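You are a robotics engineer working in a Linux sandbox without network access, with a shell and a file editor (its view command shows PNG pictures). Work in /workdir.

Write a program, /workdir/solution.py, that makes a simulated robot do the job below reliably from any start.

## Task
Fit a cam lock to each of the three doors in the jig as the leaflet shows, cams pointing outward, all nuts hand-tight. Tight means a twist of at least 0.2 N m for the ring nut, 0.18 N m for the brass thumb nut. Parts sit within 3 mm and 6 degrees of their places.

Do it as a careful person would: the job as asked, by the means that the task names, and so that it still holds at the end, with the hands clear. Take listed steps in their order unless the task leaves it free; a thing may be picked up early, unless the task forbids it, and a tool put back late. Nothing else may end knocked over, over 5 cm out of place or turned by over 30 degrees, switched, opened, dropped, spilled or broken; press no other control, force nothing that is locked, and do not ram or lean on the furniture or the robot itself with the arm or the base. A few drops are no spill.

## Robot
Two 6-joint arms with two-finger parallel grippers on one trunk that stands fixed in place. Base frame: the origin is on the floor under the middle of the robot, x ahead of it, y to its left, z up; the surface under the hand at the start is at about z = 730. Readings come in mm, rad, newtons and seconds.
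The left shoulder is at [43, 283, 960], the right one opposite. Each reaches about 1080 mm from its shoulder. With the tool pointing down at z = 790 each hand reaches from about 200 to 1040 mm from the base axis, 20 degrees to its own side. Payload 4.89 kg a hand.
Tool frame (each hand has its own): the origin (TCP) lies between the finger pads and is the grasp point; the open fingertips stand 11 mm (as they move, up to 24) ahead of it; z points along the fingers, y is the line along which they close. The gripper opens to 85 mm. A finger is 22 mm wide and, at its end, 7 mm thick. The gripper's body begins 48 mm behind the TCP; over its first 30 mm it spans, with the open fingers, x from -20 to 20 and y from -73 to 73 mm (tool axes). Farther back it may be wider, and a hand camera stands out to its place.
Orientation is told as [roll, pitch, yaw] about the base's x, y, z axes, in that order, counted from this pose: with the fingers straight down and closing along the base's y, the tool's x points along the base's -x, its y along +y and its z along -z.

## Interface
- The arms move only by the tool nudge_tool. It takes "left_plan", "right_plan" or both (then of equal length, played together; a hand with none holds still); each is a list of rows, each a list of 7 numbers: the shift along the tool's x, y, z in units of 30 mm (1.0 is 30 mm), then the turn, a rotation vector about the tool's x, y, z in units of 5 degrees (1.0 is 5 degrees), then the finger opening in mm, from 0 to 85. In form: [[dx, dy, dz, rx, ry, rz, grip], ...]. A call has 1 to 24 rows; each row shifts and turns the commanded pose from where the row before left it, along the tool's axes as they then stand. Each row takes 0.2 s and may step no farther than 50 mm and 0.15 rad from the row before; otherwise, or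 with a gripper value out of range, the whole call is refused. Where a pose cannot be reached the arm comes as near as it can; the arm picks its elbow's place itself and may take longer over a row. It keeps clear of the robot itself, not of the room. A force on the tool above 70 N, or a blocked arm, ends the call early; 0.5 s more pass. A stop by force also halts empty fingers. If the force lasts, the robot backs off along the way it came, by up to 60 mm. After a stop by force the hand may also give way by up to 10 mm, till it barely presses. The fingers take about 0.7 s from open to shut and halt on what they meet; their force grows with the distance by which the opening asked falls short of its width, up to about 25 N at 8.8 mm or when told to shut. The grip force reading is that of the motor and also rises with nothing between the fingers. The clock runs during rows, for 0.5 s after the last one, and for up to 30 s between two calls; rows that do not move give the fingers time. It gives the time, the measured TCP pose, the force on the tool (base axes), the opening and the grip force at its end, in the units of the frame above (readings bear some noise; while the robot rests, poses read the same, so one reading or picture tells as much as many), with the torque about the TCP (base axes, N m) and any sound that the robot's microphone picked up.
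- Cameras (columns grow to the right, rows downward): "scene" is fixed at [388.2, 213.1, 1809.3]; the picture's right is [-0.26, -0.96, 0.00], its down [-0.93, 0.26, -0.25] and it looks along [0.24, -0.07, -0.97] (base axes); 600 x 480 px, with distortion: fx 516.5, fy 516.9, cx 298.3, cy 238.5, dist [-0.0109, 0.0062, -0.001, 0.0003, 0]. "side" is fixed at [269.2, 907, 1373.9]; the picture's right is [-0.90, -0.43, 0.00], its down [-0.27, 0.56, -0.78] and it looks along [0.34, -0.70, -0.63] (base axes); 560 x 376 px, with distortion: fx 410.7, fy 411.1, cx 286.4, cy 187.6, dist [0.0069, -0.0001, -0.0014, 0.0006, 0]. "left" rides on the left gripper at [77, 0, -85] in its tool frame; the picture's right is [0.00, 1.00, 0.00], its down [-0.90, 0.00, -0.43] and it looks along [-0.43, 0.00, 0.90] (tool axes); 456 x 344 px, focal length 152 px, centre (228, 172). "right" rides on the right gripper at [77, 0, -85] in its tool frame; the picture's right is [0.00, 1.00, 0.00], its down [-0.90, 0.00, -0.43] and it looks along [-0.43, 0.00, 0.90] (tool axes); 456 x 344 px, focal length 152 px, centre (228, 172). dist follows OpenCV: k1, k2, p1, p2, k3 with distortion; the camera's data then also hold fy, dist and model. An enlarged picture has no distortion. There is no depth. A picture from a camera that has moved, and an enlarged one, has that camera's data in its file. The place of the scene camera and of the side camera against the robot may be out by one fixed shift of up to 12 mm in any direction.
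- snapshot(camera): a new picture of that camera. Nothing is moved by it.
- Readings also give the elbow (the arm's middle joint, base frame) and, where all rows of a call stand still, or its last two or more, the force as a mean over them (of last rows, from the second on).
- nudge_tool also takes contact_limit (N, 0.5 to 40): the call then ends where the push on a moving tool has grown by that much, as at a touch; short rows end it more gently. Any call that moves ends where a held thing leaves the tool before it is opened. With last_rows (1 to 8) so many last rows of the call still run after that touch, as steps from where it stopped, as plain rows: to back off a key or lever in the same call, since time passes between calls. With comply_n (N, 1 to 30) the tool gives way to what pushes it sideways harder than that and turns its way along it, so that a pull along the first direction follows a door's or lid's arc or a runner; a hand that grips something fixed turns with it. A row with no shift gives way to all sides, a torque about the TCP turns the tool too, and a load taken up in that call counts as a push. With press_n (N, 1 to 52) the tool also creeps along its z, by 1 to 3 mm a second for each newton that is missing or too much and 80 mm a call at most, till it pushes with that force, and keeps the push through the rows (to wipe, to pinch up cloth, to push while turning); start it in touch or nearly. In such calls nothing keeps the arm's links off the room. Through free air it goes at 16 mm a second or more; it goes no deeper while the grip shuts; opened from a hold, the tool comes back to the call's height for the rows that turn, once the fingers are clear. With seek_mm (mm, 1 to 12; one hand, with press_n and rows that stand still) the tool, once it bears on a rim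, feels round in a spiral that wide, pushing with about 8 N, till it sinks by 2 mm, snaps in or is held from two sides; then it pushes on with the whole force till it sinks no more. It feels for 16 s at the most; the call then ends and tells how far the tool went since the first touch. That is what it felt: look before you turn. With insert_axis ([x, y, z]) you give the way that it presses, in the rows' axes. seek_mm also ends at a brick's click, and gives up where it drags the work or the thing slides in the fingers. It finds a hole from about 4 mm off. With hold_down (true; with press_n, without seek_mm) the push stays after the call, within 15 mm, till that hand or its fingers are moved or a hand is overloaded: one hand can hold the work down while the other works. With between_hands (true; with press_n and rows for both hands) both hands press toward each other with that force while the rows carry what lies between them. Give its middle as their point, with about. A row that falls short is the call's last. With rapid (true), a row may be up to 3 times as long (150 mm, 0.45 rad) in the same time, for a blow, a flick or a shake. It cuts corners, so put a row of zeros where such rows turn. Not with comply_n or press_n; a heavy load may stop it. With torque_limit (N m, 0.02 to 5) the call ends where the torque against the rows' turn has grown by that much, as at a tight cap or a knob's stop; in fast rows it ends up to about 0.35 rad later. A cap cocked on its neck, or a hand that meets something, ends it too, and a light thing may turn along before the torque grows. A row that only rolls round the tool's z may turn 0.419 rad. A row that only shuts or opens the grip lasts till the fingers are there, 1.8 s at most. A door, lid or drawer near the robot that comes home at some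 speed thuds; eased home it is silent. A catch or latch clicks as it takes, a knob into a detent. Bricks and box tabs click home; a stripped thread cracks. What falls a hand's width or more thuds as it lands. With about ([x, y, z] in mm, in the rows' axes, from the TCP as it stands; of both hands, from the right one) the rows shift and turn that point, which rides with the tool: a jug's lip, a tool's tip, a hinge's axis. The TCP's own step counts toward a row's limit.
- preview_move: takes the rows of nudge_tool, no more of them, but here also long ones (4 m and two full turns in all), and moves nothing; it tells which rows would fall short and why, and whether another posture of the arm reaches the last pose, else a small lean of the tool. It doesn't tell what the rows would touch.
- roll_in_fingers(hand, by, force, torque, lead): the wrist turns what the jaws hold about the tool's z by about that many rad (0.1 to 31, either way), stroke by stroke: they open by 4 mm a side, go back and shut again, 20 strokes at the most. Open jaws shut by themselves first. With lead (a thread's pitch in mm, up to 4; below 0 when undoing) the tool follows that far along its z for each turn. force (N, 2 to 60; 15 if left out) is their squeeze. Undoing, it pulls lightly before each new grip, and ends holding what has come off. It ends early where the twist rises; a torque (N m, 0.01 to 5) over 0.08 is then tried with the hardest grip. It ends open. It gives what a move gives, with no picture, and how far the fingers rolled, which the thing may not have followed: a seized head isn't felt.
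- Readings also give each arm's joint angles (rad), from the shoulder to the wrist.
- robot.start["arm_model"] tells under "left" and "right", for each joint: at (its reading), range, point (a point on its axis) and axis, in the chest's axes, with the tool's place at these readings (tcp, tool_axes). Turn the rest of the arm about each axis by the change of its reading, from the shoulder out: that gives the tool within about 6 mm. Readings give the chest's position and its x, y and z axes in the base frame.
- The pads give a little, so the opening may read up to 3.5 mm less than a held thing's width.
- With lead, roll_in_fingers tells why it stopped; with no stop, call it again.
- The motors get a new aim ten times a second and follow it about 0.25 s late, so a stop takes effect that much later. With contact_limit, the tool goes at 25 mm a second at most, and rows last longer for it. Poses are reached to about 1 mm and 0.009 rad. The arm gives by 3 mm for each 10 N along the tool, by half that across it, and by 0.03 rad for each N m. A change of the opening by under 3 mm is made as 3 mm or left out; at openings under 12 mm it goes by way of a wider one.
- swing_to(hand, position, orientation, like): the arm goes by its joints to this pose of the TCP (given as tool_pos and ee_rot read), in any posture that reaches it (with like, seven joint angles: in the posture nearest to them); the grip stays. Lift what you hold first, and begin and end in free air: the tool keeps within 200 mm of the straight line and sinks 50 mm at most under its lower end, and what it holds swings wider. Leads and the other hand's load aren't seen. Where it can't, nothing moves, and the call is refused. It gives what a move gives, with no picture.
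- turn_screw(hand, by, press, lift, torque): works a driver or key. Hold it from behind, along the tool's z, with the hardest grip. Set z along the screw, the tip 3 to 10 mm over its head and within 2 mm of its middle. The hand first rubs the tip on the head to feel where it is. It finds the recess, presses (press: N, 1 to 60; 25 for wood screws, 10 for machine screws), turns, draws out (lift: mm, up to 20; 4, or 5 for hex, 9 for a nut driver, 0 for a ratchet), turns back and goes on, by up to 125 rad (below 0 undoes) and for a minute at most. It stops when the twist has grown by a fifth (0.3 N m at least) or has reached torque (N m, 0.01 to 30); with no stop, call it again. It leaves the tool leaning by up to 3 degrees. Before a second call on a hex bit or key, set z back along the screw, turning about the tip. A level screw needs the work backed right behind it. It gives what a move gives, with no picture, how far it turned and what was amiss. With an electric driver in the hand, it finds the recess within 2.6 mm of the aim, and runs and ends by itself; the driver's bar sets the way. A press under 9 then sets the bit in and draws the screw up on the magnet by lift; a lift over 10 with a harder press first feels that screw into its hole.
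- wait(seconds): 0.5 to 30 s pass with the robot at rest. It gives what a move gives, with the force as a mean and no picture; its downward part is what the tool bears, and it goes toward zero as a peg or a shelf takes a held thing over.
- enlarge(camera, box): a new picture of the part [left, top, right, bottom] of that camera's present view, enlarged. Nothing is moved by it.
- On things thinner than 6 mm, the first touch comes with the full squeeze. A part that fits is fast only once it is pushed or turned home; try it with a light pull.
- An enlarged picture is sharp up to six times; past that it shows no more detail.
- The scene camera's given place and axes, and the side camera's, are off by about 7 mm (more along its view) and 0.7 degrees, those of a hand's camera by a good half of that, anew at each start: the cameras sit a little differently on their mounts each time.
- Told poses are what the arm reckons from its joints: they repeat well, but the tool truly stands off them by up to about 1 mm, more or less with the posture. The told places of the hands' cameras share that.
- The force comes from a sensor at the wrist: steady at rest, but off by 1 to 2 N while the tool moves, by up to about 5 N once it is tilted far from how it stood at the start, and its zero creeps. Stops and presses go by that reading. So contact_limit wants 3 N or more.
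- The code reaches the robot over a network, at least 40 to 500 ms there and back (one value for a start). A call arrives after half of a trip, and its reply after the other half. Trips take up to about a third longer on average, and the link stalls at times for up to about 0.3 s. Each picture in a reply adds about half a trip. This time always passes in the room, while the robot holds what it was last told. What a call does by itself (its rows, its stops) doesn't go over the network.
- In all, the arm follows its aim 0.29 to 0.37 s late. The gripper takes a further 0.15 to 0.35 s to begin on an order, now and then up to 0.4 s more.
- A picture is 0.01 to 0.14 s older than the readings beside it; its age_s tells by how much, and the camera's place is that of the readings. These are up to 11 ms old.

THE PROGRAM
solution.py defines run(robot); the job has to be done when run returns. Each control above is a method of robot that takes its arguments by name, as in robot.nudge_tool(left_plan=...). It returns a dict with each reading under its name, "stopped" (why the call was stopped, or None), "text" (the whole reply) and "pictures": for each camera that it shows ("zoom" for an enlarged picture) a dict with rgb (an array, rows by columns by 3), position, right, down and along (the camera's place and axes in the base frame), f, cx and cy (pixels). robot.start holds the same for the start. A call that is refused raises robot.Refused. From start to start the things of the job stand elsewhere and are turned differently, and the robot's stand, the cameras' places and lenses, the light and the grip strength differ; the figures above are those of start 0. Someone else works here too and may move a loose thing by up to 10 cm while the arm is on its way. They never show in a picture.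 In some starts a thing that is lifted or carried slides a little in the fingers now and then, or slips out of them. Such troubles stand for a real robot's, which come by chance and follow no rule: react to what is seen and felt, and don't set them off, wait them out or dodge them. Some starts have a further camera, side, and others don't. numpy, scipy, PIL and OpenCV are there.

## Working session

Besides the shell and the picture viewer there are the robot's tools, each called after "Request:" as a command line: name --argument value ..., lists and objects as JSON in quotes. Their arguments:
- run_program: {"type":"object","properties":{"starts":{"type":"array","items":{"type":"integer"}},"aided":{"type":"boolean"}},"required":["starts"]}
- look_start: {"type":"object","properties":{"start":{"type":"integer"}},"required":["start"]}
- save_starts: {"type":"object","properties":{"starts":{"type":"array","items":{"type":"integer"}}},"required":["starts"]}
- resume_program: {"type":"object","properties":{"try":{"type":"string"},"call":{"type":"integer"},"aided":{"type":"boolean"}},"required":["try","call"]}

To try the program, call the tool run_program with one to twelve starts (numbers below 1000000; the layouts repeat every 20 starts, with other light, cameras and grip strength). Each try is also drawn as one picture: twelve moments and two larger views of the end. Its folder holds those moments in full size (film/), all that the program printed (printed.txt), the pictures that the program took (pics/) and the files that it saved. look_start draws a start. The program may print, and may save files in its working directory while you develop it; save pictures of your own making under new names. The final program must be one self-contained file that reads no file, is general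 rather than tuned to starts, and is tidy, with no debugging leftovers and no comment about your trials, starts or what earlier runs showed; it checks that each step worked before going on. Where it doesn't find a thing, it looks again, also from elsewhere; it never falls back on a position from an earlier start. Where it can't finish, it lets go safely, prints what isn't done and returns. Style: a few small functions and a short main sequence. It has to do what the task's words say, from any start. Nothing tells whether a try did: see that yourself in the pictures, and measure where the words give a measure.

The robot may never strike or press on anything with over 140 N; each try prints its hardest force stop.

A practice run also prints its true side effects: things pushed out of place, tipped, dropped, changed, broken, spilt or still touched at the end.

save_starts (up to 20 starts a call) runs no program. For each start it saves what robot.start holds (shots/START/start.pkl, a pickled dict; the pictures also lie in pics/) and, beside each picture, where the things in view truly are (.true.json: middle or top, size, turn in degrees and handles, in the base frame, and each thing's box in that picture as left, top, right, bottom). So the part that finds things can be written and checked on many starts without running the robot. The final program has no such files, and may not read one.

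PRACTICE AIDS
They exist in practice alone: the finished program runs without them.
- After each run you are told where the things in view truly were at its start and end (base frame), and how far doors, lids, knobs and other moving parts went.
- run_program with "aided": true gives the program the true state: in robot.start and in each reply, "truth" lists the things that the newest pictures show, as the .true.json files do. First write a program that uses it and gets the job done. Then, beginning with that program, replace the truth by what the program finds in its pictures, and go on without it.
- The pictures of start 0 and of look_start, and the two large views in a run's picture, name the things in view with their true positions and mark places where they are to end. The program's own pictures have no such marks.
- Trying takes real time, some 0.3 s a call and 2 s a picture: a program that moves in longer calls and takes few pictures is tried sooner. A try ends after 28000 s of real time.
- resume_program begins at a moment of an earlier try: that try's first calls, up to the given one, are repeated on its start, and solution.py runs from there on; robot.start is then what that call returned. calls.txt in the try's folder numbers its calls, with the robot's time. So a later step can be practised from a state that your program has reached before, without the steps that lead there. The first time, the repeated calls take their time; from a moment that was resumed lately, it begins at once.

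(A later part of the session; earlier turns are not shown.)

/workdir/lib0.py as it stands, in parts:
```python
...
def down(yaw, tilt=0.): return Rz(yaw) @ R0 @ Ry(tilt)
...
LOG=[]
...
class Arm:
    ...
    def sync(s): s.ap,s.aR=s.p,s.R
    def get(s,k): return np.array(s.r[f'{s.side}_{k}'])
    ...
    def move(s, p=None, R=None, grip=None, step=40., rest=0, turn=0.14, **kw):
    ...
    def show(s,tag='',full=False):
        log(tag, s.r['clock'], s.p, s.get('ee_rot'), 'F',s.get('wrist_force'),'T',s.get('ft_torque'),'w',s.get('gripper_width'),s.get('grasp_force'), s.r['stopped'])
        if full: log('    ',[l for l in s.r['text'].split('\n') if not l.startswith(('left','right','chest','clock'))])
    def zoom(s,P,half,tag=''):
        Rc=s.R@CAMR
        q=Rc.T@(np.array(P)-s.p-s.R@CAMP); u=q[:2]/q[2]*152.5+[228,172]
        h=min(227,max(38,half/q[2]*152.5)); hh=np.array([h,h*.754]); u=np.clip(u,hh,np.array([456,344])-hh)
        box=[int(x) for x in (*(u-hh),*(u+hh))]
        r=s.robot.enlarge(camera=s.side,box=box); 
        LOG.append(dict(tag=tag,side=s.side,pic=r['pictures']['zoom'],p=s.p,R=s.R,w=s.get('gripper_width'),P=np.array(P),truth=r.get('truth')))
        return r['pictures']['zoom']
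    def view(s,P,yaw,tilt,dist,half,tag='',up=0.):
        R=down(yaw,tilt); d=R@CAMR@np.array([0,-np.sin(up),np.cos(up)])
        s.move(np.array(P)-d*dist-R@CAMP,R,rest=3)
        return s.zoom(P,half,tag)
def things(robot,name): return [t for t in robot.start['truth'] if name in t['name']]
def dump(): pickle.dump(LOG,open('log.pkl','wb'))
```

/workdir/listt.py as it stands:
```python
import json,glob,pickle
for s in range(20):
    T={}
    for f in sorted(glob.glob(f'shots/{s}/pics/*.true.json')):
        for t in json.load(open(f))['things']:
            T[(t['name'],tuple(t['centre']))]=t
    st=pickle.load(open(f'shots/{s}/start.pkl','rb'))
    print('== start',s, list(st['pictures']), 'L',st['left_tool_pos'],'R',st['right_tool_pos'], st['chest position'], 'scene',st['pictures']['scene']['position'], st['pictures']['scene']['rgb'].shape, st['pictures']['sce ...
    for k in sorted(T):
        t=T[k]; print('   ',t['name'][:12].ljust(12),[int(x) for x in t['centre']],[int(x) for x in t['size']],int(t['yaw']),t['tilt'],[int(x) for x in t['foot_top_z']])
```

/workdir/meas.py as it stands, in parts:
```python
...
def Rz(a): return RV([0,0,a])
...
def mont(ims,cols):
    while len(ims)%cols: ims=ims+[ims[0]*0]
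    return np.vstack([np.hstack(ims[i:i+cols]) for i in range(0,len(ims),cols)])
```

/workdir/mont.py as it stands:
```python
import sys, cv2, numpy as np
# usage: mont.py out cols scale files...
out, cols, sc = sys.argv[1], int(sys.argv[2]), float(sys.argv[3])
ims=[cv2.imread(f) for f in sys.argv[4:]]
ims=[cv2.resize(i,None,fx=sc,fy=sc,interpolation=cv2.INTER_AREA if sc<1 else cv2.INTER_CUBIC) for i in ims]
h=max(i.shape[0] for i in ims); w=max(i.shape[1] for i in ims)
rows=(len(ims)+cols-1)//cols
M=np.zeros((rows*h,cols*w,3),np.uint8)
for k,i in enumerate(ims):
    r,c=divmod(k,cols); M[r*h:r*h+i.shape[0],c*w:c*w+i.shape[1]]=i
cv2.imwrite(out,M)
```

View /workdir/tmp/a.png

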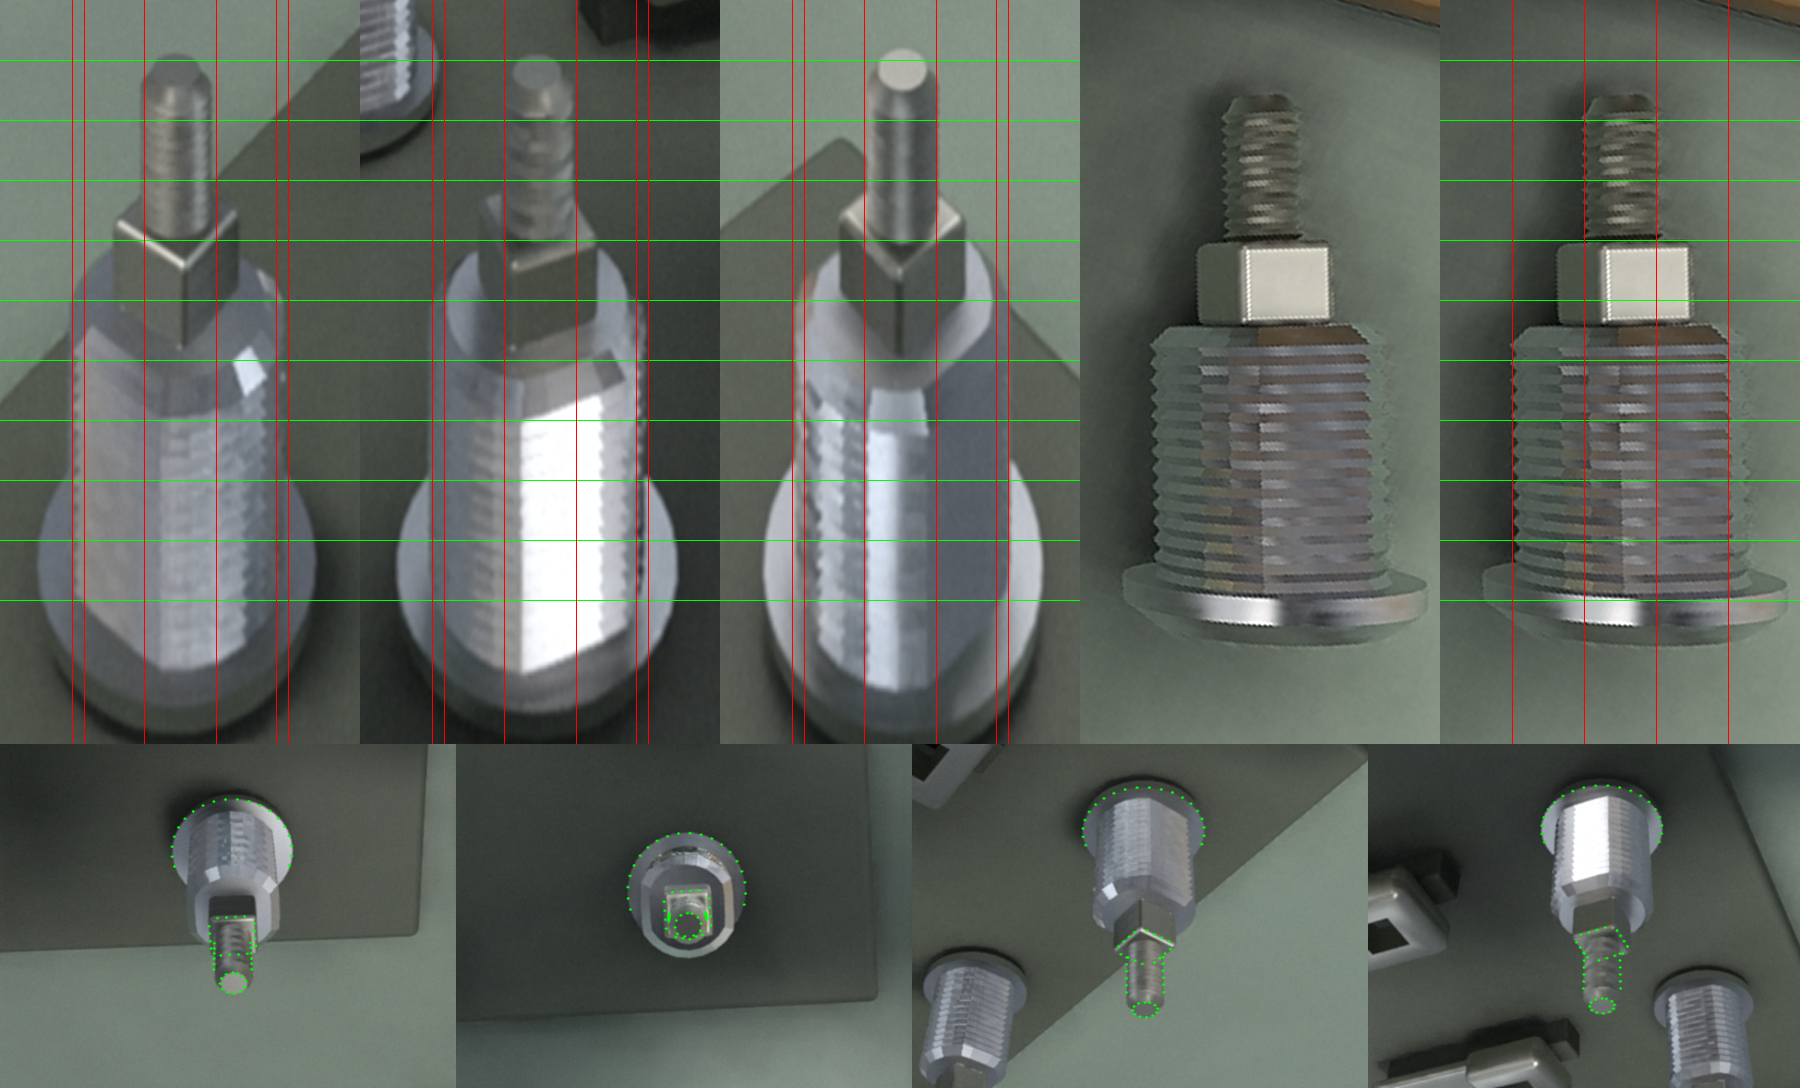

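```bash
cd /workdir
cat > exp.py <<'E'
def tip(w): return 11+np.sqrt(57.5**2-(w/2-5.5)**2)-44
J=np.array([642.62,153.23,750.]); JY=-86.18*D
def jig(x,y,z=0): return J+Rz(JY)@[x,y,z]
def pick(A,P,yaw,w,tipz):
    A.move([*A.ap[:2],860]); A.move([P[0],P[1],860],down(yaw),grip=min(85,w+16))
    A.move([P[0],P[1],tipz+tip(w)+25],rest=1)
    A.move([P[0],P[1],tipz+tip(w)],contact_limit=8); A.show('down')
    A.move(grip=0); A.move(rest=2); A.show('grip')
    A.move([*A.ap[:2],860],rest=2); A.show('lifted'); A.zoom(A.p-[0,0,20],40,'held')
def run(robot):
    L,R=Arm(robot,'left'),Arm(robot,'right')
    R.move([500,-500,1000],down(0))
    Y=JY+90*D
    pick(L,[707.84,-79.58],3*D,16,738+10)
    P=jig(-100,-36)
    L.move([*P[:2],860],down(Y)); L.move([*P[:2],750+10+tip(16)+5],rest=2); L.show('above')
    L.move(L.ap-[0,0,14],step=1.5,contact_limit=5); L.show('barrel set',True); L.move(rest=2); L.show('rest')
    L.move(grip=30); L.move(L.ap+[0,0,40],rest=2); L.zoom(P+[0,0,20],40)
    pick(L,[573.46,477.61],-8.86*D,58,746+2)
    P=jig(-100,0)
    L.move([*P[:2],860],down(Y)); L.move([*P[:2],771+2+tip(58)+5],rest=2); L.show('above'); L.zoom(jig(-100,-36,20),40)
    L.move(L.ap-[0,0,30],step=1.5,contact_limit=5); L.show('door set',True); L.move(rest=2); L.show('rest');L.zoom(jig(-100,-36,20),40)
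    L.move(grip=70); L.move(L.ap+[0,0,40],rest=2); L.zoom(jig(-100,-36,20),40)
    pick(L,[579.95,-61.97],(141.85-90-60)*D,26,738+2)
    P=jig(-100,-36)
    L.move([*P[:2],860],down(Y)); L.move([*P[:2],771+2+tip(26)+5],rest=2); L.show('above'); L.zoom(jig(-100,-36,20),40)
    L.move(L.ap-[0,0,15],step=1.5,contact_limit=4); L.show('ring set',True); L.move(rest=2); L.show('rest');L.zoom(jig(-100,-36,20),40)
    for i in range(3):
        L.r=robot.roll_in_fingers(hand='left',by=20,lead=1.5,torque=0.3); L.sync(); L.show('roll',True); L.zoom(jig(-100,-36,20),40)
    dump()
E
cat lib0.py exp.py > solution.py
```

```text
(no output)
```

Request:
run_program --starts '[11]'

```text
start 11: the program ran to its end; ended at 236 s after 53 calls; force stops 0; side effects: none; picture: runs/007_start11/film.png
truly, at the start (base frame, mm): door jig middle [643.0, 154.0, 742.0], turned -86.0 degrees; lock barrel middle [708.0, -79.0, 760.0], turned -87.0 degrees; red pigeonhole door middle [574.0, 478.0, 752.0], turned -99.0 degrees; lock cam middle [647.0, -82.0, 749.0], turned -87.0 degrees; lock barrel middle [711.0, -141.0, 760.0], turned -87.0 degrees; yellow pigeonhole door middle [560.0, 391.0, 752.0], turned -99.0 degrees; lock cam middle [650.0, -144.0, 749.0], turned -87.0 degrees; lock barrel middle [715.0, -203.0, 760.0], turned -87.0 degrees; blue pigeonhole door middle [587.0, 565.0, 752.0], turned -99.0 degrees; lock cam middle [654.0, -206.0, 749.0], turned -87.0 degrees; ring nut middle [580.0, -61.0, 742.0], turned 142.0 degrees; brass thumb nut middle [513.0, -42.0, 738.0], turned 81.0 degrees; ring nut middle [582.0, -147.0, 742.0], turned -87.0 degrees; brass thumb nut middle [527.0, -150.0, 744.0], turned -87.0 degrees; ring nut middle [575.0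, -199.0, 742.0], turned 68.0 degrees; brass thumb nut middle [492.0, -198.0, 740.0], turned 144.0 degrees
truly, at the end (base frame, mm): door jig middle [643.0, 154.0, 742.0], turned -86.0 degrees; lock barrel middle [601.0, 251.0, 768.0], turned -99.0 degrees; red pigeonhole door middle [637.0, 254.0, 756.0], turned -86.0 degrees; lock cam middle [647.0, -82.0, 749.0], turned -87.0 degrees; lock barrel middle [711.0, -141.0, 760.0], turned -87.0 degrees; yellow pigeonhole door middle [560.0, 391.0, 752.0], turned -99.0 degrees; lock cam middle [650.0, -144.0, 749.0], turned -87.0 degrees; lock barrel middle [715.0, -203.0, 760.0], turned -87.0 degrees; blue pigeonhole door middle [587.0, 565.0, 752.0], turned -99.0 degrees; lock cam middle [654.0, -206.0, 749.0], turned -87.0 degrees; ring nut middle [601.0, 251.0, 765.0], turned 128.0 degrees; brass thumb nut middle [513.0, -42.0, 738.0], turned 81.0 degrees; ring nut middle [582.0, -147.0, 742.0], turned -87.0 degrees; brass thumb nut middle [527.0, -150.0, 744.0], turned -87.0 degrees; ring nut middle [575.0, -199.0, 742.0], turned 68.0 degrees; brass thumb nut middle [492.0, -198.0, 740.0], turned 145.0 degrees
```

```bash
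cd /workdir; d=$(ls -d runs/*|tail -1); cat $d/out.txt; rm tmp/a.png; python3 mont.py tmp/a.png 4 1 $d/pics/*zoom.png
```

```text
down 9.0 [707.7 -79.9 772.6] [0.    0.    0.052] F [0.1 0.1 0.6] T [0.   0.03 0.01] w 32.0 0.1 None
grip 11.8 [707.7 -79.9 772.5] [0.    0.    0.052] F [0.2 0.2 0.6] T [-0.01  0.05  0.  ] w 15.8 42.0 None
lifted 13.5 [707.5 -79.8 859.9] [0.    0.    0.052] F [-0.1 -0.2 -0.7] T [ 0.04  0.   -0.03] w 15.8 41.8 None
above 17.8 [599.5 250.2 789. ] [-0.004 -0.004  0.068] F [-0.2  0.5  0.6] T [-0.07 -0.01  0.  ] w 15.8 41.4 None
barrel set 20.2 [601.2 250.6 781.6] [-0.004 -0.004  0.068] F [0.2 0.2 0.8] T [-0.02 -0.1  -0.01] w 15.8 41.6 stopped in row 9 (left hand): the force on the tool changed by as much as was asked; the commanded pose now lies on the row's line, as far along as the tool got
     ["stopped in row 9 (left hand): the force on the tool changed by as much as was asked; the commanded pose now lies on the row's line, as far along as the tool got"]
rest 21.6 [600.8 250.4 782. ] [-0.004 -0.005  0.068] F [1.8 0.5 1.5] T [ 0.01 -0.14 -0.02] w 15.8 41.9 None
down 30.6 [572.7 477.1 768.9] [ 0.005  0.002 -0.152] F [0.2 0.2 0.5] T [-0.02  0.03  0.  ] w 74.2 0.0 None
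grip 34.2 [572.6 477.  769. ] [ 0.005  0.001 -0.156] F [0.4 0.  3. ] T [-0.11  0.04 -0.01] w 58.0 41.6 None
lifted 36.0 [572.5 477.3 861.3] [ 0.005  0.001 -0.156] F [-0.1 -0.1 -0.6] T [ 0.03 -0.03 -0.02] w 58.0 41.9 None
above 39.7 [634.8 252.4 796.9] [0.005 0.005 0.063] F [0.  0.  0.5] T [-0.01  0.01 -0.01] w 58.0 42.0 None
door set 44.3 [635.3 252.9 773.3] [0.005 0.005 0.065] F [-0.6 -0.2  1.6] T [ 0.06 -0.06  0.03] w 58.0 41.9 stopped in row 20 (left hand): the force on the tool changed by as much as was asked; the commanded pose now lies on the row's line, as far along as the tool got
     ["stopped in row 20 (left hand): the force on the tool changed by as much as was asked; the commanded pose now lies on the row's line, as far along as the tool got"]
rest 45.7 [635.4 252.9 773.3] [0.005 0.005 0.063] F [-0.1  0.   0.8] T [0.01 0.   0.01] w 58.0 42.0 None
down 55.5 [579.  -62.2 764. ] [-0.003 -0.002 -0.14 ] F [-0.4  0.4  0.6] T [-0.07 -0.06  0.  ] w 42.1 0.0 None
grip 58.4 [579.  -62.2 764. ] [-0.003 -0.004 -0.14 ] F [-0.3  0.2  0.5] T [-0.04 -0.06  0.  ] w 25.9 41.8 None
lifted 60.2 [579.2 -62.2 860.1] [-0.005 -0.002 -0.14 ] F [-0.2  0.1 -0.6] T [ 0.01 -0.03  0.  ] w 25.9 42.2 None
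above 64.3 [599.4 250.  801.6] [0.002 0.    0.067] F [0. 0. 1.] T [ 0.01  0.01 -0.01] w 25.9 41.8 None
ring set 66.4 [599.6 250.5 795. ] [0.002 0.    0.067] F [0.  0.5 1.1] T [0.01 0.   0.  ] w 25.9 41.8 stopped in row 7 (left hand): the force on the tool changed by as much as was asked; the commanded pose now lies on the row's line, as far along as the tool got
     ["stopped in row 7 (left hand): the force on the tool changed by as much as was asked; the commanded pose now lies on the row's line, as far along as the tool got"]
rest 67.8 [599.6 250.5 795. ] [0.002 0.    0.067] F [-0.1  0.5  0.9] T [-0.01 -0.01 -0.01] w 25.9 41.8 None
roll 134.8 [601.6 250.6 791.4] [-0.007 -0.01  -2.716] F [-0.1  0.1  0.2] T [-0.01  0.   -0.02] w 39.2 0.2 None
     ['fingers rolled: 18.5', 'strokes: 7']
roll 199.7 [602.1 250.4 788.1] [-0.011 -0.002 -2.712] F [0.3 0.7 0.2] T [-0.1   0.03 -0.02] w 39.2 0.1 None
     ['fingers rolled: 15.708', 'strokes: 6']
roll 236.0 [602.  251.3 787.7] [ 0.001  0.004 -0.398] F [-0.3  0.9  0.5] T [-0.1  -0.04 -0.03] w 39.2 0.1 the twist at the wrist rose to the torque asked for
     ['fingers rolled: 3.473', 'strokes: 4', 'stopped: the twist at the wrist rose to the torque asked for']
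```

View /workdir/tmp/a.png

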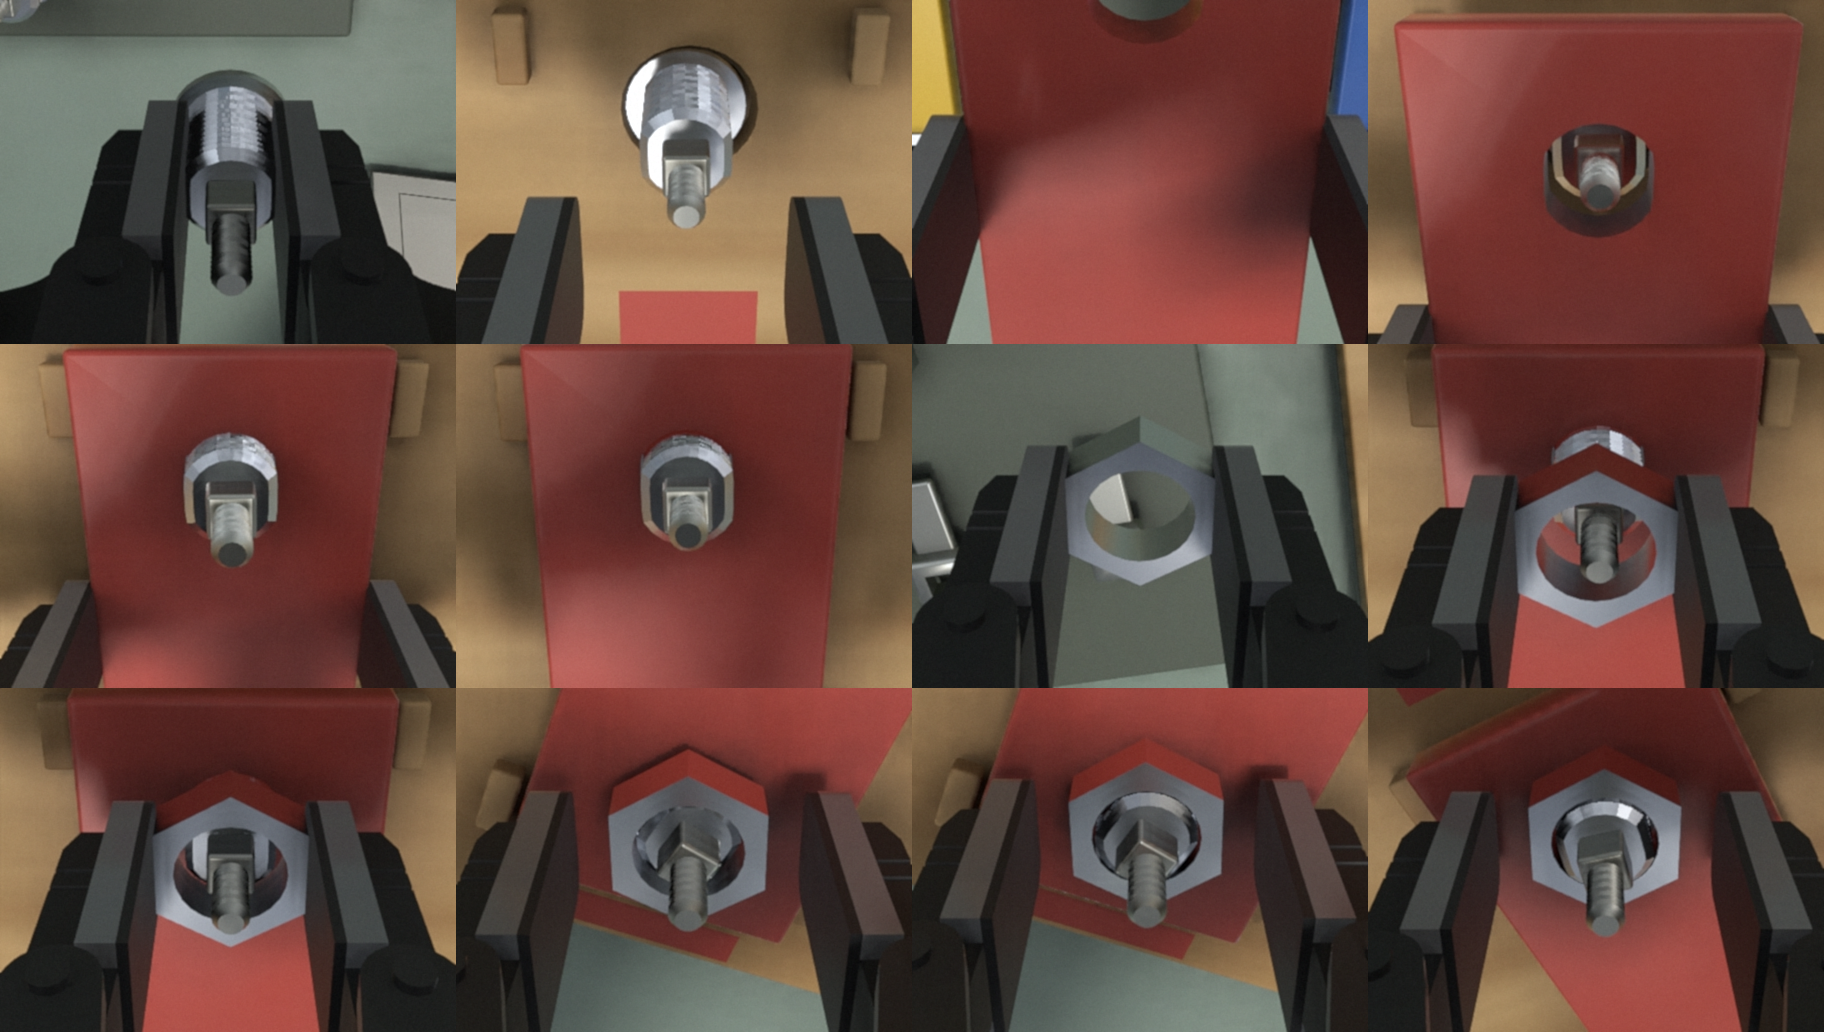

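```bash
cd /workdir; tail -8 runs/007_start11/calls.txt; cat > exp.py <<'E'
def tip(w): return 11+np.sqrt(57.5**2-(w/2-5.5)**2)-44
J=np.array([642.62,153.23,750.]); JY=-86.18*D
def jig(x,y,z=0): return J+Rz(JY)@[x,y,z]
def pick(A,P,yaw,w,tipz):
    A.move([*A.ap[:2],860]); A.move([P[0],P[1],860],down(yaw),grip=min(85,w+16))
    A.move([P[0],P[1],tipz+tip(w)+25],rest=1)
    A.move([P[0],P[1],tipz+tip(w)],contact_limit=8); A.show('down')
    A.move(grip=0); A.move(rest=2); A.show('grip')
    A.move([*A.ap[:2],860],rest=2); A.show('lifted'); A.zoom(A.p-[0,0,20],40,'held')
def run(robot):
    L=Arm(robot,'left'); L.grip=40
    Y=JY+90*D
    P=np.array([601.2,250.8,770])
    L.move(L.ap+[0,0,30]); L.move([*P[:2],820],down(Y),rest=2); L.zoom(P,30,'b')
    L.move([*P[:2],772+tip(8)],down(Y-13*D),grip=20); L.move(grip=0); L.move(rest=2); L.show('grip square')
    for i in range(10):
        L.move(R=down(Y+(-13+3*(i+1))*D),rest=3); L.show('turn')
    L.zoom(P,30,'b')
    L.move(grip=30); L.move([*P[:2],820],down(Y),rest=2); L.zoom(P,30,'b')
    dump()
E
cat lib0.py exp.py > solution.py
```

```text
46 67.8 s nudge_tool
47 67.9 s enlarge
48 134.8 s roll_in_fingers
49 134.9 s enlarge
50 199.7 s roll_in_fingers
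51 199.8 s enlarge
52 236.0 s roll_in_fingers
53 236.1 s enlarge
```

Request:
resume_program --try "007_start11" --call 52

```text
start 11: the program ran to its end; ended at 262 s after 20 calls; force stops 0; side effects: none; picture: runs/008_start11/film.png
truly, at the start (base frame, mm): door jig middle [643.0, 154.0, 742.0], turned -86.0 degrees; lock barrel middle [708.0, -79.0, 760.0], turned -87.0 degrees; red pigeonhole door middle [574.0, 478.0, 752.0], turned -99.0 degrees; lock cam middle [647.0, -82.0, 749.0], turned -87.0 degrees; lock barrel middle [711.0, -141.0, 760.0], turned -87.0 degrees; yellow pigeonhole door middle [560.0, 391.0, 752.0], turned -99.0 degrees; lock cam middle [650.0, -144.0, 749.0], turned -87.0 degrees; lock barrel middle [715.0, -203.0, 760.0], turned -87.0 degrees; blue pigeonhole door middle [587.0, 565.0, 752.0], turned -99.0 degrees; lock cam middle [654.0, -206.0, 749.0], turned -87.0 degrees; ring nut middle [580.0, -61.0, 742.0], turned 142.0 degrees; brass thumb nut middle [513.0, -42.0, 738.0], turned 81.0 degrees; ring nut middle [582.0, -147.0, 742.0], turned -87.0 degrees; brass thumb nut middle [527.0, -150.0, 744.0], turned -87.0 degrees; ring nut middle [575.0, -199.0, 742.0], turned 68.0 degrees; brass thumb nut middle [492.0, -198.0, 740.0], turned 144.0 degrees
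truly, at the end (base frame, mm): door jig middle [643.0, 154.0, 742.0], turned -86.0 degrees; lock barrel middle [601.0, 251.0, 768.0], turned -97.0 degrees; red pigeonhole door middle [637.0, 254.0, 756.0], turned -85.0 degrees; lock cam middle [647.0, -82.0, 749.0], turned -87.0 degrees; lock barrel middle [711.0, -141.0, 760.0], turned -87.0 degrees; yellow pigeonhole door middle [560.0, 391.0, 752.0], turned -99.0 degrees; lock cam middle [650.0, -144.0, 749.0], turned -87.0 degrees; lock barrel middle [715.0, -203.0, 760.0], turned -87.0 degrees; blue pigeonhole door middle [587.0, 565.0, 752.0], turned -99.0 degrees; lock cam middle [654.0, -206.0, 749.0], turned -87.0 degrees; ring nut middle [601.0, 251.0, 765.0], turned 129.0 degrees; brass thumb nut middle [513.0, -42.0, 738.0], turned 81.0 degrees; ring nut middle [582.0, -147.0, 742.0], turned -87.0 degrees; brass thumb nut middle [527.0, -150.0, 744.0], turned -87.0 degrees; ring nut middle [575.0, -199.0, 742.0], turned 68.0 degrees; brass thumb nut middle [492.0, -198.0, 740.0], turned 145.0 degrees
```

```bash
cd /workdir; d=$(ls -d runs/*|tail -1); cat $d/out.txt; rm tmp/a.png; python3 mont.py tmp/a.png 4 1 $(ls $d/pics/*zoom.png | tail -3)
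```

```text
grip square 243.2 [601.4 251.9 796.1] [ 0.002  0.004 -0.157] F [0.  0.6 0.5] T [-0.05 -0.03  0.01] w 7.9 41.3 None
turn 244.8 [601.4 251.  796.1] [ 0.     0.004 -0.113] F [-0.5 -1.4  0.5] T [-0.12 -0.06 -0.2 ] w 7.9 41.6 None
turn 246.4 [601.3 250.8 796.1] [ 0.     0.004 -0.068] F [-0.7  0.   0.7] T [-0.01 -0.03 -0.35] w 8.3 41.7 None
turn 248.0 [601.4 250.7 796.1] [ 0.     0.004 -0.016] F [0.1 0.2 0.1] T [-0.01  0.   -0.35] w 8.6 41.3 None
turn 249.5 [601.1 250.9 796.2] [-0.003  0.003  0.037] F [ 0.3 -2.3  0.3] T [-0.11  0.   -0.33] w 9.4 41.9 None
turn 251.1 [601.4 250.9 796.2] [-0.004  0.005  0.091] F [-2.4 -1.1  0.5] T [-0.07 -0.01 -0.31] w 9.7 41.8 None
turn 252.7 [601.4 250.8 796.2] [-0.002 -0.003  0.146] F [-0.2  0.3  0.7] T [-0.05 -0.02 -0.32] w 9.7 41.5 None
turn 254.3 [601.1 250.9 796.2] [-0.005 -0.004  0.202] F [ 0.8 -2.3  0.5] T [-0.14  0.04 -0.32] w 10.1 41.8 None
turn 255.8 [601.3 250.7 796.2] [0.002 0.    0.254] F [-2.5 -0.7  0.5] T [-0.06  0.07 -0.3 ] w 10.4 42.0 None
turn 257.4 [601.1 250.9 796.3] [-0.002  0.     0.3  ] F [-0.1 -2.7  0.4] T [-0.12 -0.03 -0.27] w 10.4 42.0 None
turn 259.0 [601.4 250.9 796.3] [-0.002  0.003  0.358] F [-2.2 -1.   0.7] T [-0.07  0.04 -0.23] w 10.8 41.7 None
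```

View /workdir/tmp/a.png

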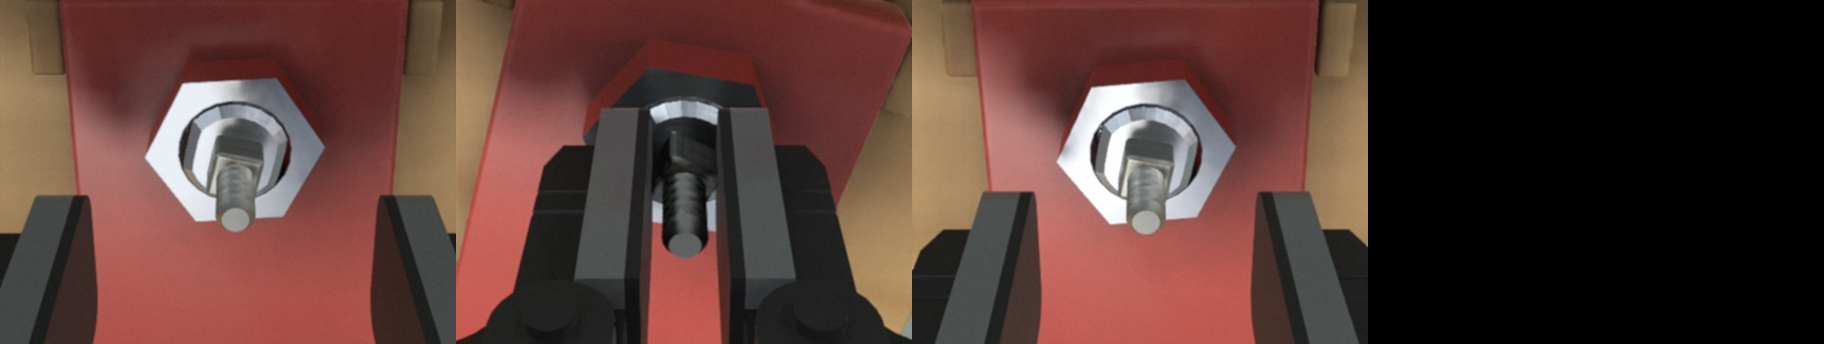

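```bash
cd /workdir
cat > reach.py <<'E'
import json,glob,numpy as np
def truth(s):
    T={}
    for f in sorted(glob.glob(f'shots/{s%20}/pics/*.true.json')):
        for t in json.load(open(f))['things']: T[(t['name'],tuple(t['centre']))]=t
    return list(T.values())
if __name__=='__main__':
  for s in range(20):
    T=truth(s); j=[t for t in T if 'jig' in t['name']][0]; a=np.radians(j['yaw']); R=np.array([[np.cos(a),-np.sin(a)],[np.sin(a),np.cos(a)]])
    d=lambda p,y:int(np.hypot(p[0]-60,p[1]-y))
    pk=[j['centre'][:2]+R@[x,-36] for x in(-100,0,100)]
    print(s,'pockets L',[d(p,420) for p in pk],'R',[d(p,-420) for p in pk],end=' | ')
    for k in('barrel','ring','cam','thumb'): print(k,sorted(d(t['centre'],420) for t in T if k in t['name']),end=' ')
    print('Rmax',max(d(t['centre'],-420) for t in T if 'door' not in t['name']))
E
python3 reach.py
cat > m4.py <<'E'
import pickle,cv2,numpy as np
from reach import truth
ims=[]
for s in (0,1,2,5,6,7,8,9,10,13,16,18):
    p=pickle.load(open(f'shots/{s}/start.pkl','rb'))['pictures']['scene']
    X,Y=np.meshgrid(np.arange(1200,300,-2.5),np.arange(750,-450,-2.5),indexing='ij')
    P=np.stack([X,Y,X*0+730],-1)-p['position']; q=P@np.array([p['right'],p['down'],p['along']]).T
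    im=cv2.remap(p['rgb'],(q[...,0]/q[...,2]*p['f']+p['cx']).astype('f'),(q[...,1]/q[...,2]*p['f']+p['cy']).astype('f'),1)[...,::-1].copy()
    for x in range(400,1200,100): cv2.line(im,(0,int((1200-x)/2.5)),(8,int((1200-x)/2.5)),(0,0,255),1); cv2.putText(im,str(x),(8,int((1200-x)/2.5)+4),0,.35,(0,0,255))
    for y in range(-400,750,200): cv2.putText(im,'|%d'%y,(int((750-y)/2.5),355),0,.35,(0,0,255))
    cv2.putText(im,str(s),(440,20),0,.6,(0,255,255)); ims.append(im)
cv2.imwrite('tmp/a.png',np.vstack([np.hstack(ims[i:i+4]) for i in(0,4,8)]))
E
python3 m4.py
```

```text
0 pockets L [554, 631, 713] R [702, 781, 864] | barrel [729, 815, 878] ring [721, 755, 798] cam [772, 809, 848] thumb [637, 673, 760] Rmax 817
1 pockets L [692, 598, 505] R [934, 863, 798] | barrel [850, 873, 1010] ring [736, 789, 859] cam [801, 840, 882] thumb [763, 780, 783] Rmax 780
2 pockets L [581, 608, 649] R [926, 850, 779] | barrel [834, 838, 857] ring [767, 771, 939] cam [772, 809, 848] thumb [705, 715, 759] Rmax 798
3 pockets L [592, 627, 675] R [887, 813, 745] | barrel [734, 839, 856] ring [739, 782, 961] cam [791, 831, 875] thumb [700, 745, 920] Rmax 771
4 pockets L [581, 608, 649] R [926, 850, 779] | barrel [823, 857, 958] ring [610, 750, 803] cam [772, 809, 848] thumb [700, 700, 760] Rmax 804
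5 pockets L [553, 639, 729] R [725, 795, 871] | barrel [764, 857, 916] ring [652, 719, 769] cam [776, 811, 850] thumb [719, 729, 779] Rmax 813
6 pockets L [645, 545, 446] R [878, 833, 797] | barrel [620, 658, 926] ring [710, 754, 893] cam [762, 803, 847] thumb [620, 706, 838] Rmax 748
7 pockets L [630, 655, 694] R [958, 884, 816] | barrel [711, 732, 979] ring [681, 751, 865] cam [813, 848, 886] thumb [762, 782, 834] Rmax 857
8 pockets L [589, 516, 454] R [895, 805, 719] | barrel [810, 849, 944] ring [712, 754, 846] cam [762, 803, 847] thumb [718, 757, 802] Rmax 783
9 pockets L [731, 687, 655] R [869, 769, 669] | barrel [955, 994, 1102] ring [858, 903, 950] cam [908, 951, 995] thumb [808, 867, 916] Rmax 820
10 pockets L [673, 717, 772] R [849, 784, 728] | barrel [868, 928, 973] ring [846, 897, 1056] cam [903, 945, 988] thumb [808, 875, 958] Rmax 840
11 pockets L [565, 609, 665] R [861, 791, 727] | barrel [817, 859, 903] ring [708, 770, 805] cam [772, 816, 862] thumb [647, 736, 754] Rmax 732
12 pockets L [582, 633, 695] R [779, 708, 644] | barrel [850, 893, 960] ring [680, 830, 978] cam [830, 875, 922] thumb [747, 797, 873] Rmax 764
13 pockets L [551, 586, 634] R [909, 836, 768] | barrel [728, 781, 859] ring [660, 719, 852] cam [731, 770, 811] thumb [618, 693, 736] Rmax 783
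14 pockets L [565, 584, 619] R [927, 845, 767] | barrel [750, 782, 803] ring [679, 720, 897] cam [733, 772, 813] thumb [593, 681, 808] Rmax 802
15 pockets L [545, 582, 633] R [856, 779, 708] | barrel [747, 856, 908] ring [687, 717, 784] cam [771, 809, 851] thumb [612, 676, 828] Rmax 724
16 pockets L [600, 539, 491] R [864, 770, 678] | barrel [692, 805, 810] ring [710, 754, 775] cam [762, 803, 847] thumb [660, 718, 929] Rmax 736
17 pockets L [532, 620, 711] R [712, 776, 848] | barrel [755, 857, 952] ring [616, 755, 845] cam [772, 809, 848] thumb [690, 741, 766] Rmax 814
18 pockets L [544, 638, 733] R [732, 788, 852] | barrel [880, 919, 1036] ring [745, 825, 955] cam [833, 874, 918] thumb [774, 780, 880] Rmax 776
19 pockets L [641, 673, 717] R [920, 849, 784] | barrel [789, 898, 992] ring [794, 834, 964] cam [848, 886, 927] thumb [728, 795, 852] Rmax 827
```

View /workdir/tmp/a.png

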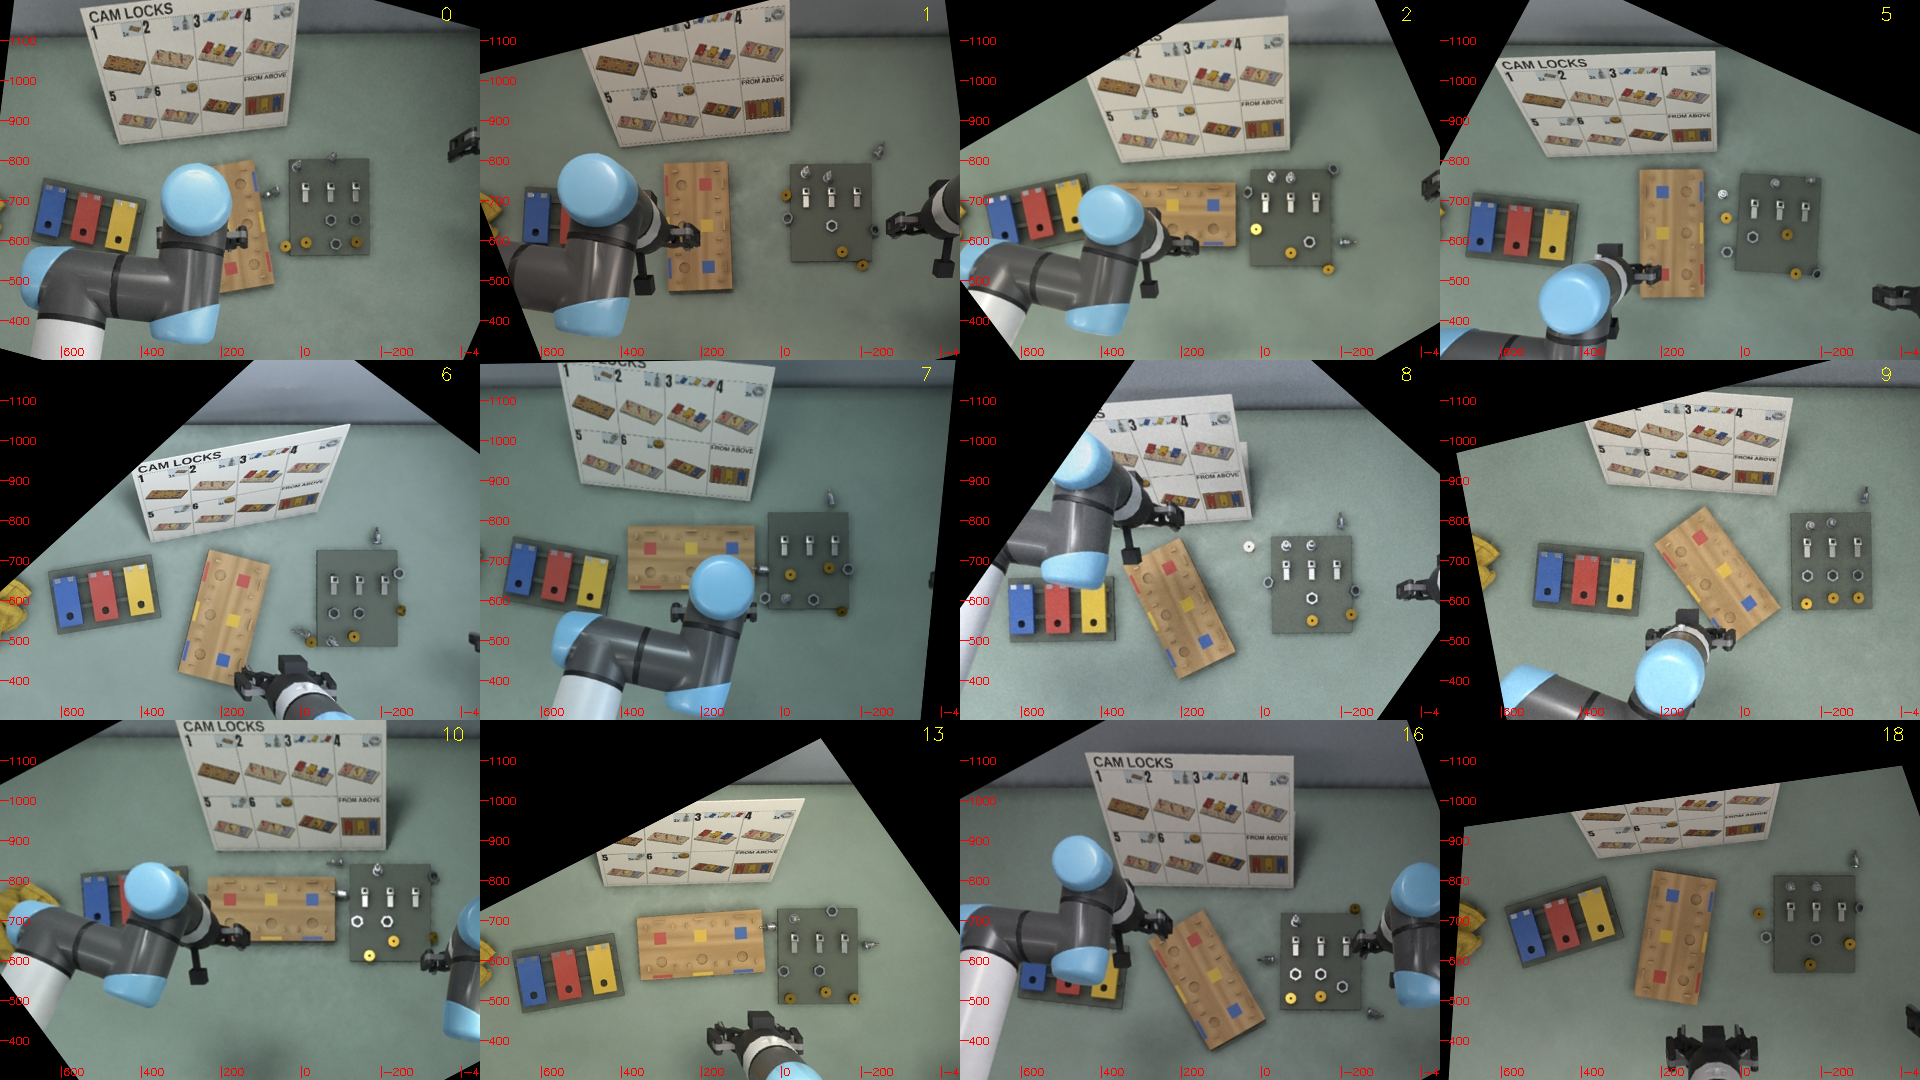

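```bash
cd /workdir
cat > exp.py <<'E'
def wide(A,tag,box=None):
    r=A.robot.snapshot(camera=A.side) if box is None else A.robot.enlarge(camera=A.side,box=box)
    LOG.append(dict(tag=tag,side=A.side,pic=list(r['pictures'].values())[0],p=A.p,R=A.R,w=A.get('gripper_width'),P=None,truth=r.get('truth')))
def run(robot):
    L,R=Arm(robot,'left'),Arm(robot,'right')
    T={(t['name'],tuple(t['centre'])):t for t in robot.start['truth']}
    LOG.append(dict(tag='truth',truth=list(T.values())))
    R.move([350,-450,1000],down(0))
    L.move([600,330,1010],down(0,20*D),rest=3); wide(L,'wide'); wide(L,'wide',[78,10,378,236])
    j=things(robot,'jig')[0]; J=np.array([*j['centre'][:2],750]); Rj=Rz(j['yaw']*D)
    def calib(A,sy):
        S=min([J+Rj@[x,-15,0] for x in(-100,0,100)],key=lambda p:np.hypot(p[0]-60,p[1]-sy))
        az=np.arctan2(S[1]-sy,S[0]-60)
        for yaw,tilt,dist in ((0,25,260),(0,-10,170),(70,0,180),(140,15,180),(-70,0,180),(-140,15,180)):
            A.view(S,az+yaw*D,tilt*D,dist,dist*.5,'calib',up=0.1); A.show('calib')
        A.move(A.ap+[0,0,40],down(az))
    calib(L,420)
    for t in things(robot,'pigeon'):
        P=np.array([*t['centre'][:2],756])
        for yaw in (0,):
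            L.view(P,(t['yaw']+90+yaw)*D,10*D,190,100,'door',up=0.1)
    L.move([350,480,1000],down(0))
    R.move([600,-150,1010],down(0,20*D),rest=3); wide(R,'wide'); wide(R,'wide',[78,10,378,236])
    for i,x in enumerate((480,610,740,870)):
        for y in (-340,-150,40)[::1 if i%2==0 else -1]:
            R.view([x,y,742],0,0,290,125,'survey',up=0.15)
    calib(R,-420)
    for t in sorted(T.values(),key=lambda t:t['centre'][1]):
        if 'door' in t['name']: continue
        P=np.array(t['centre'])+np.random.default_rng(int(t['centre'][0])).normal(0,2,3)
        for yaw in (-25,45):
            R.view(P,yaw*D,0,185,36,'close '+t['name'])
    dump()
E
cat lib0.py exp.py > solution.py
```

```text
(no output)
```

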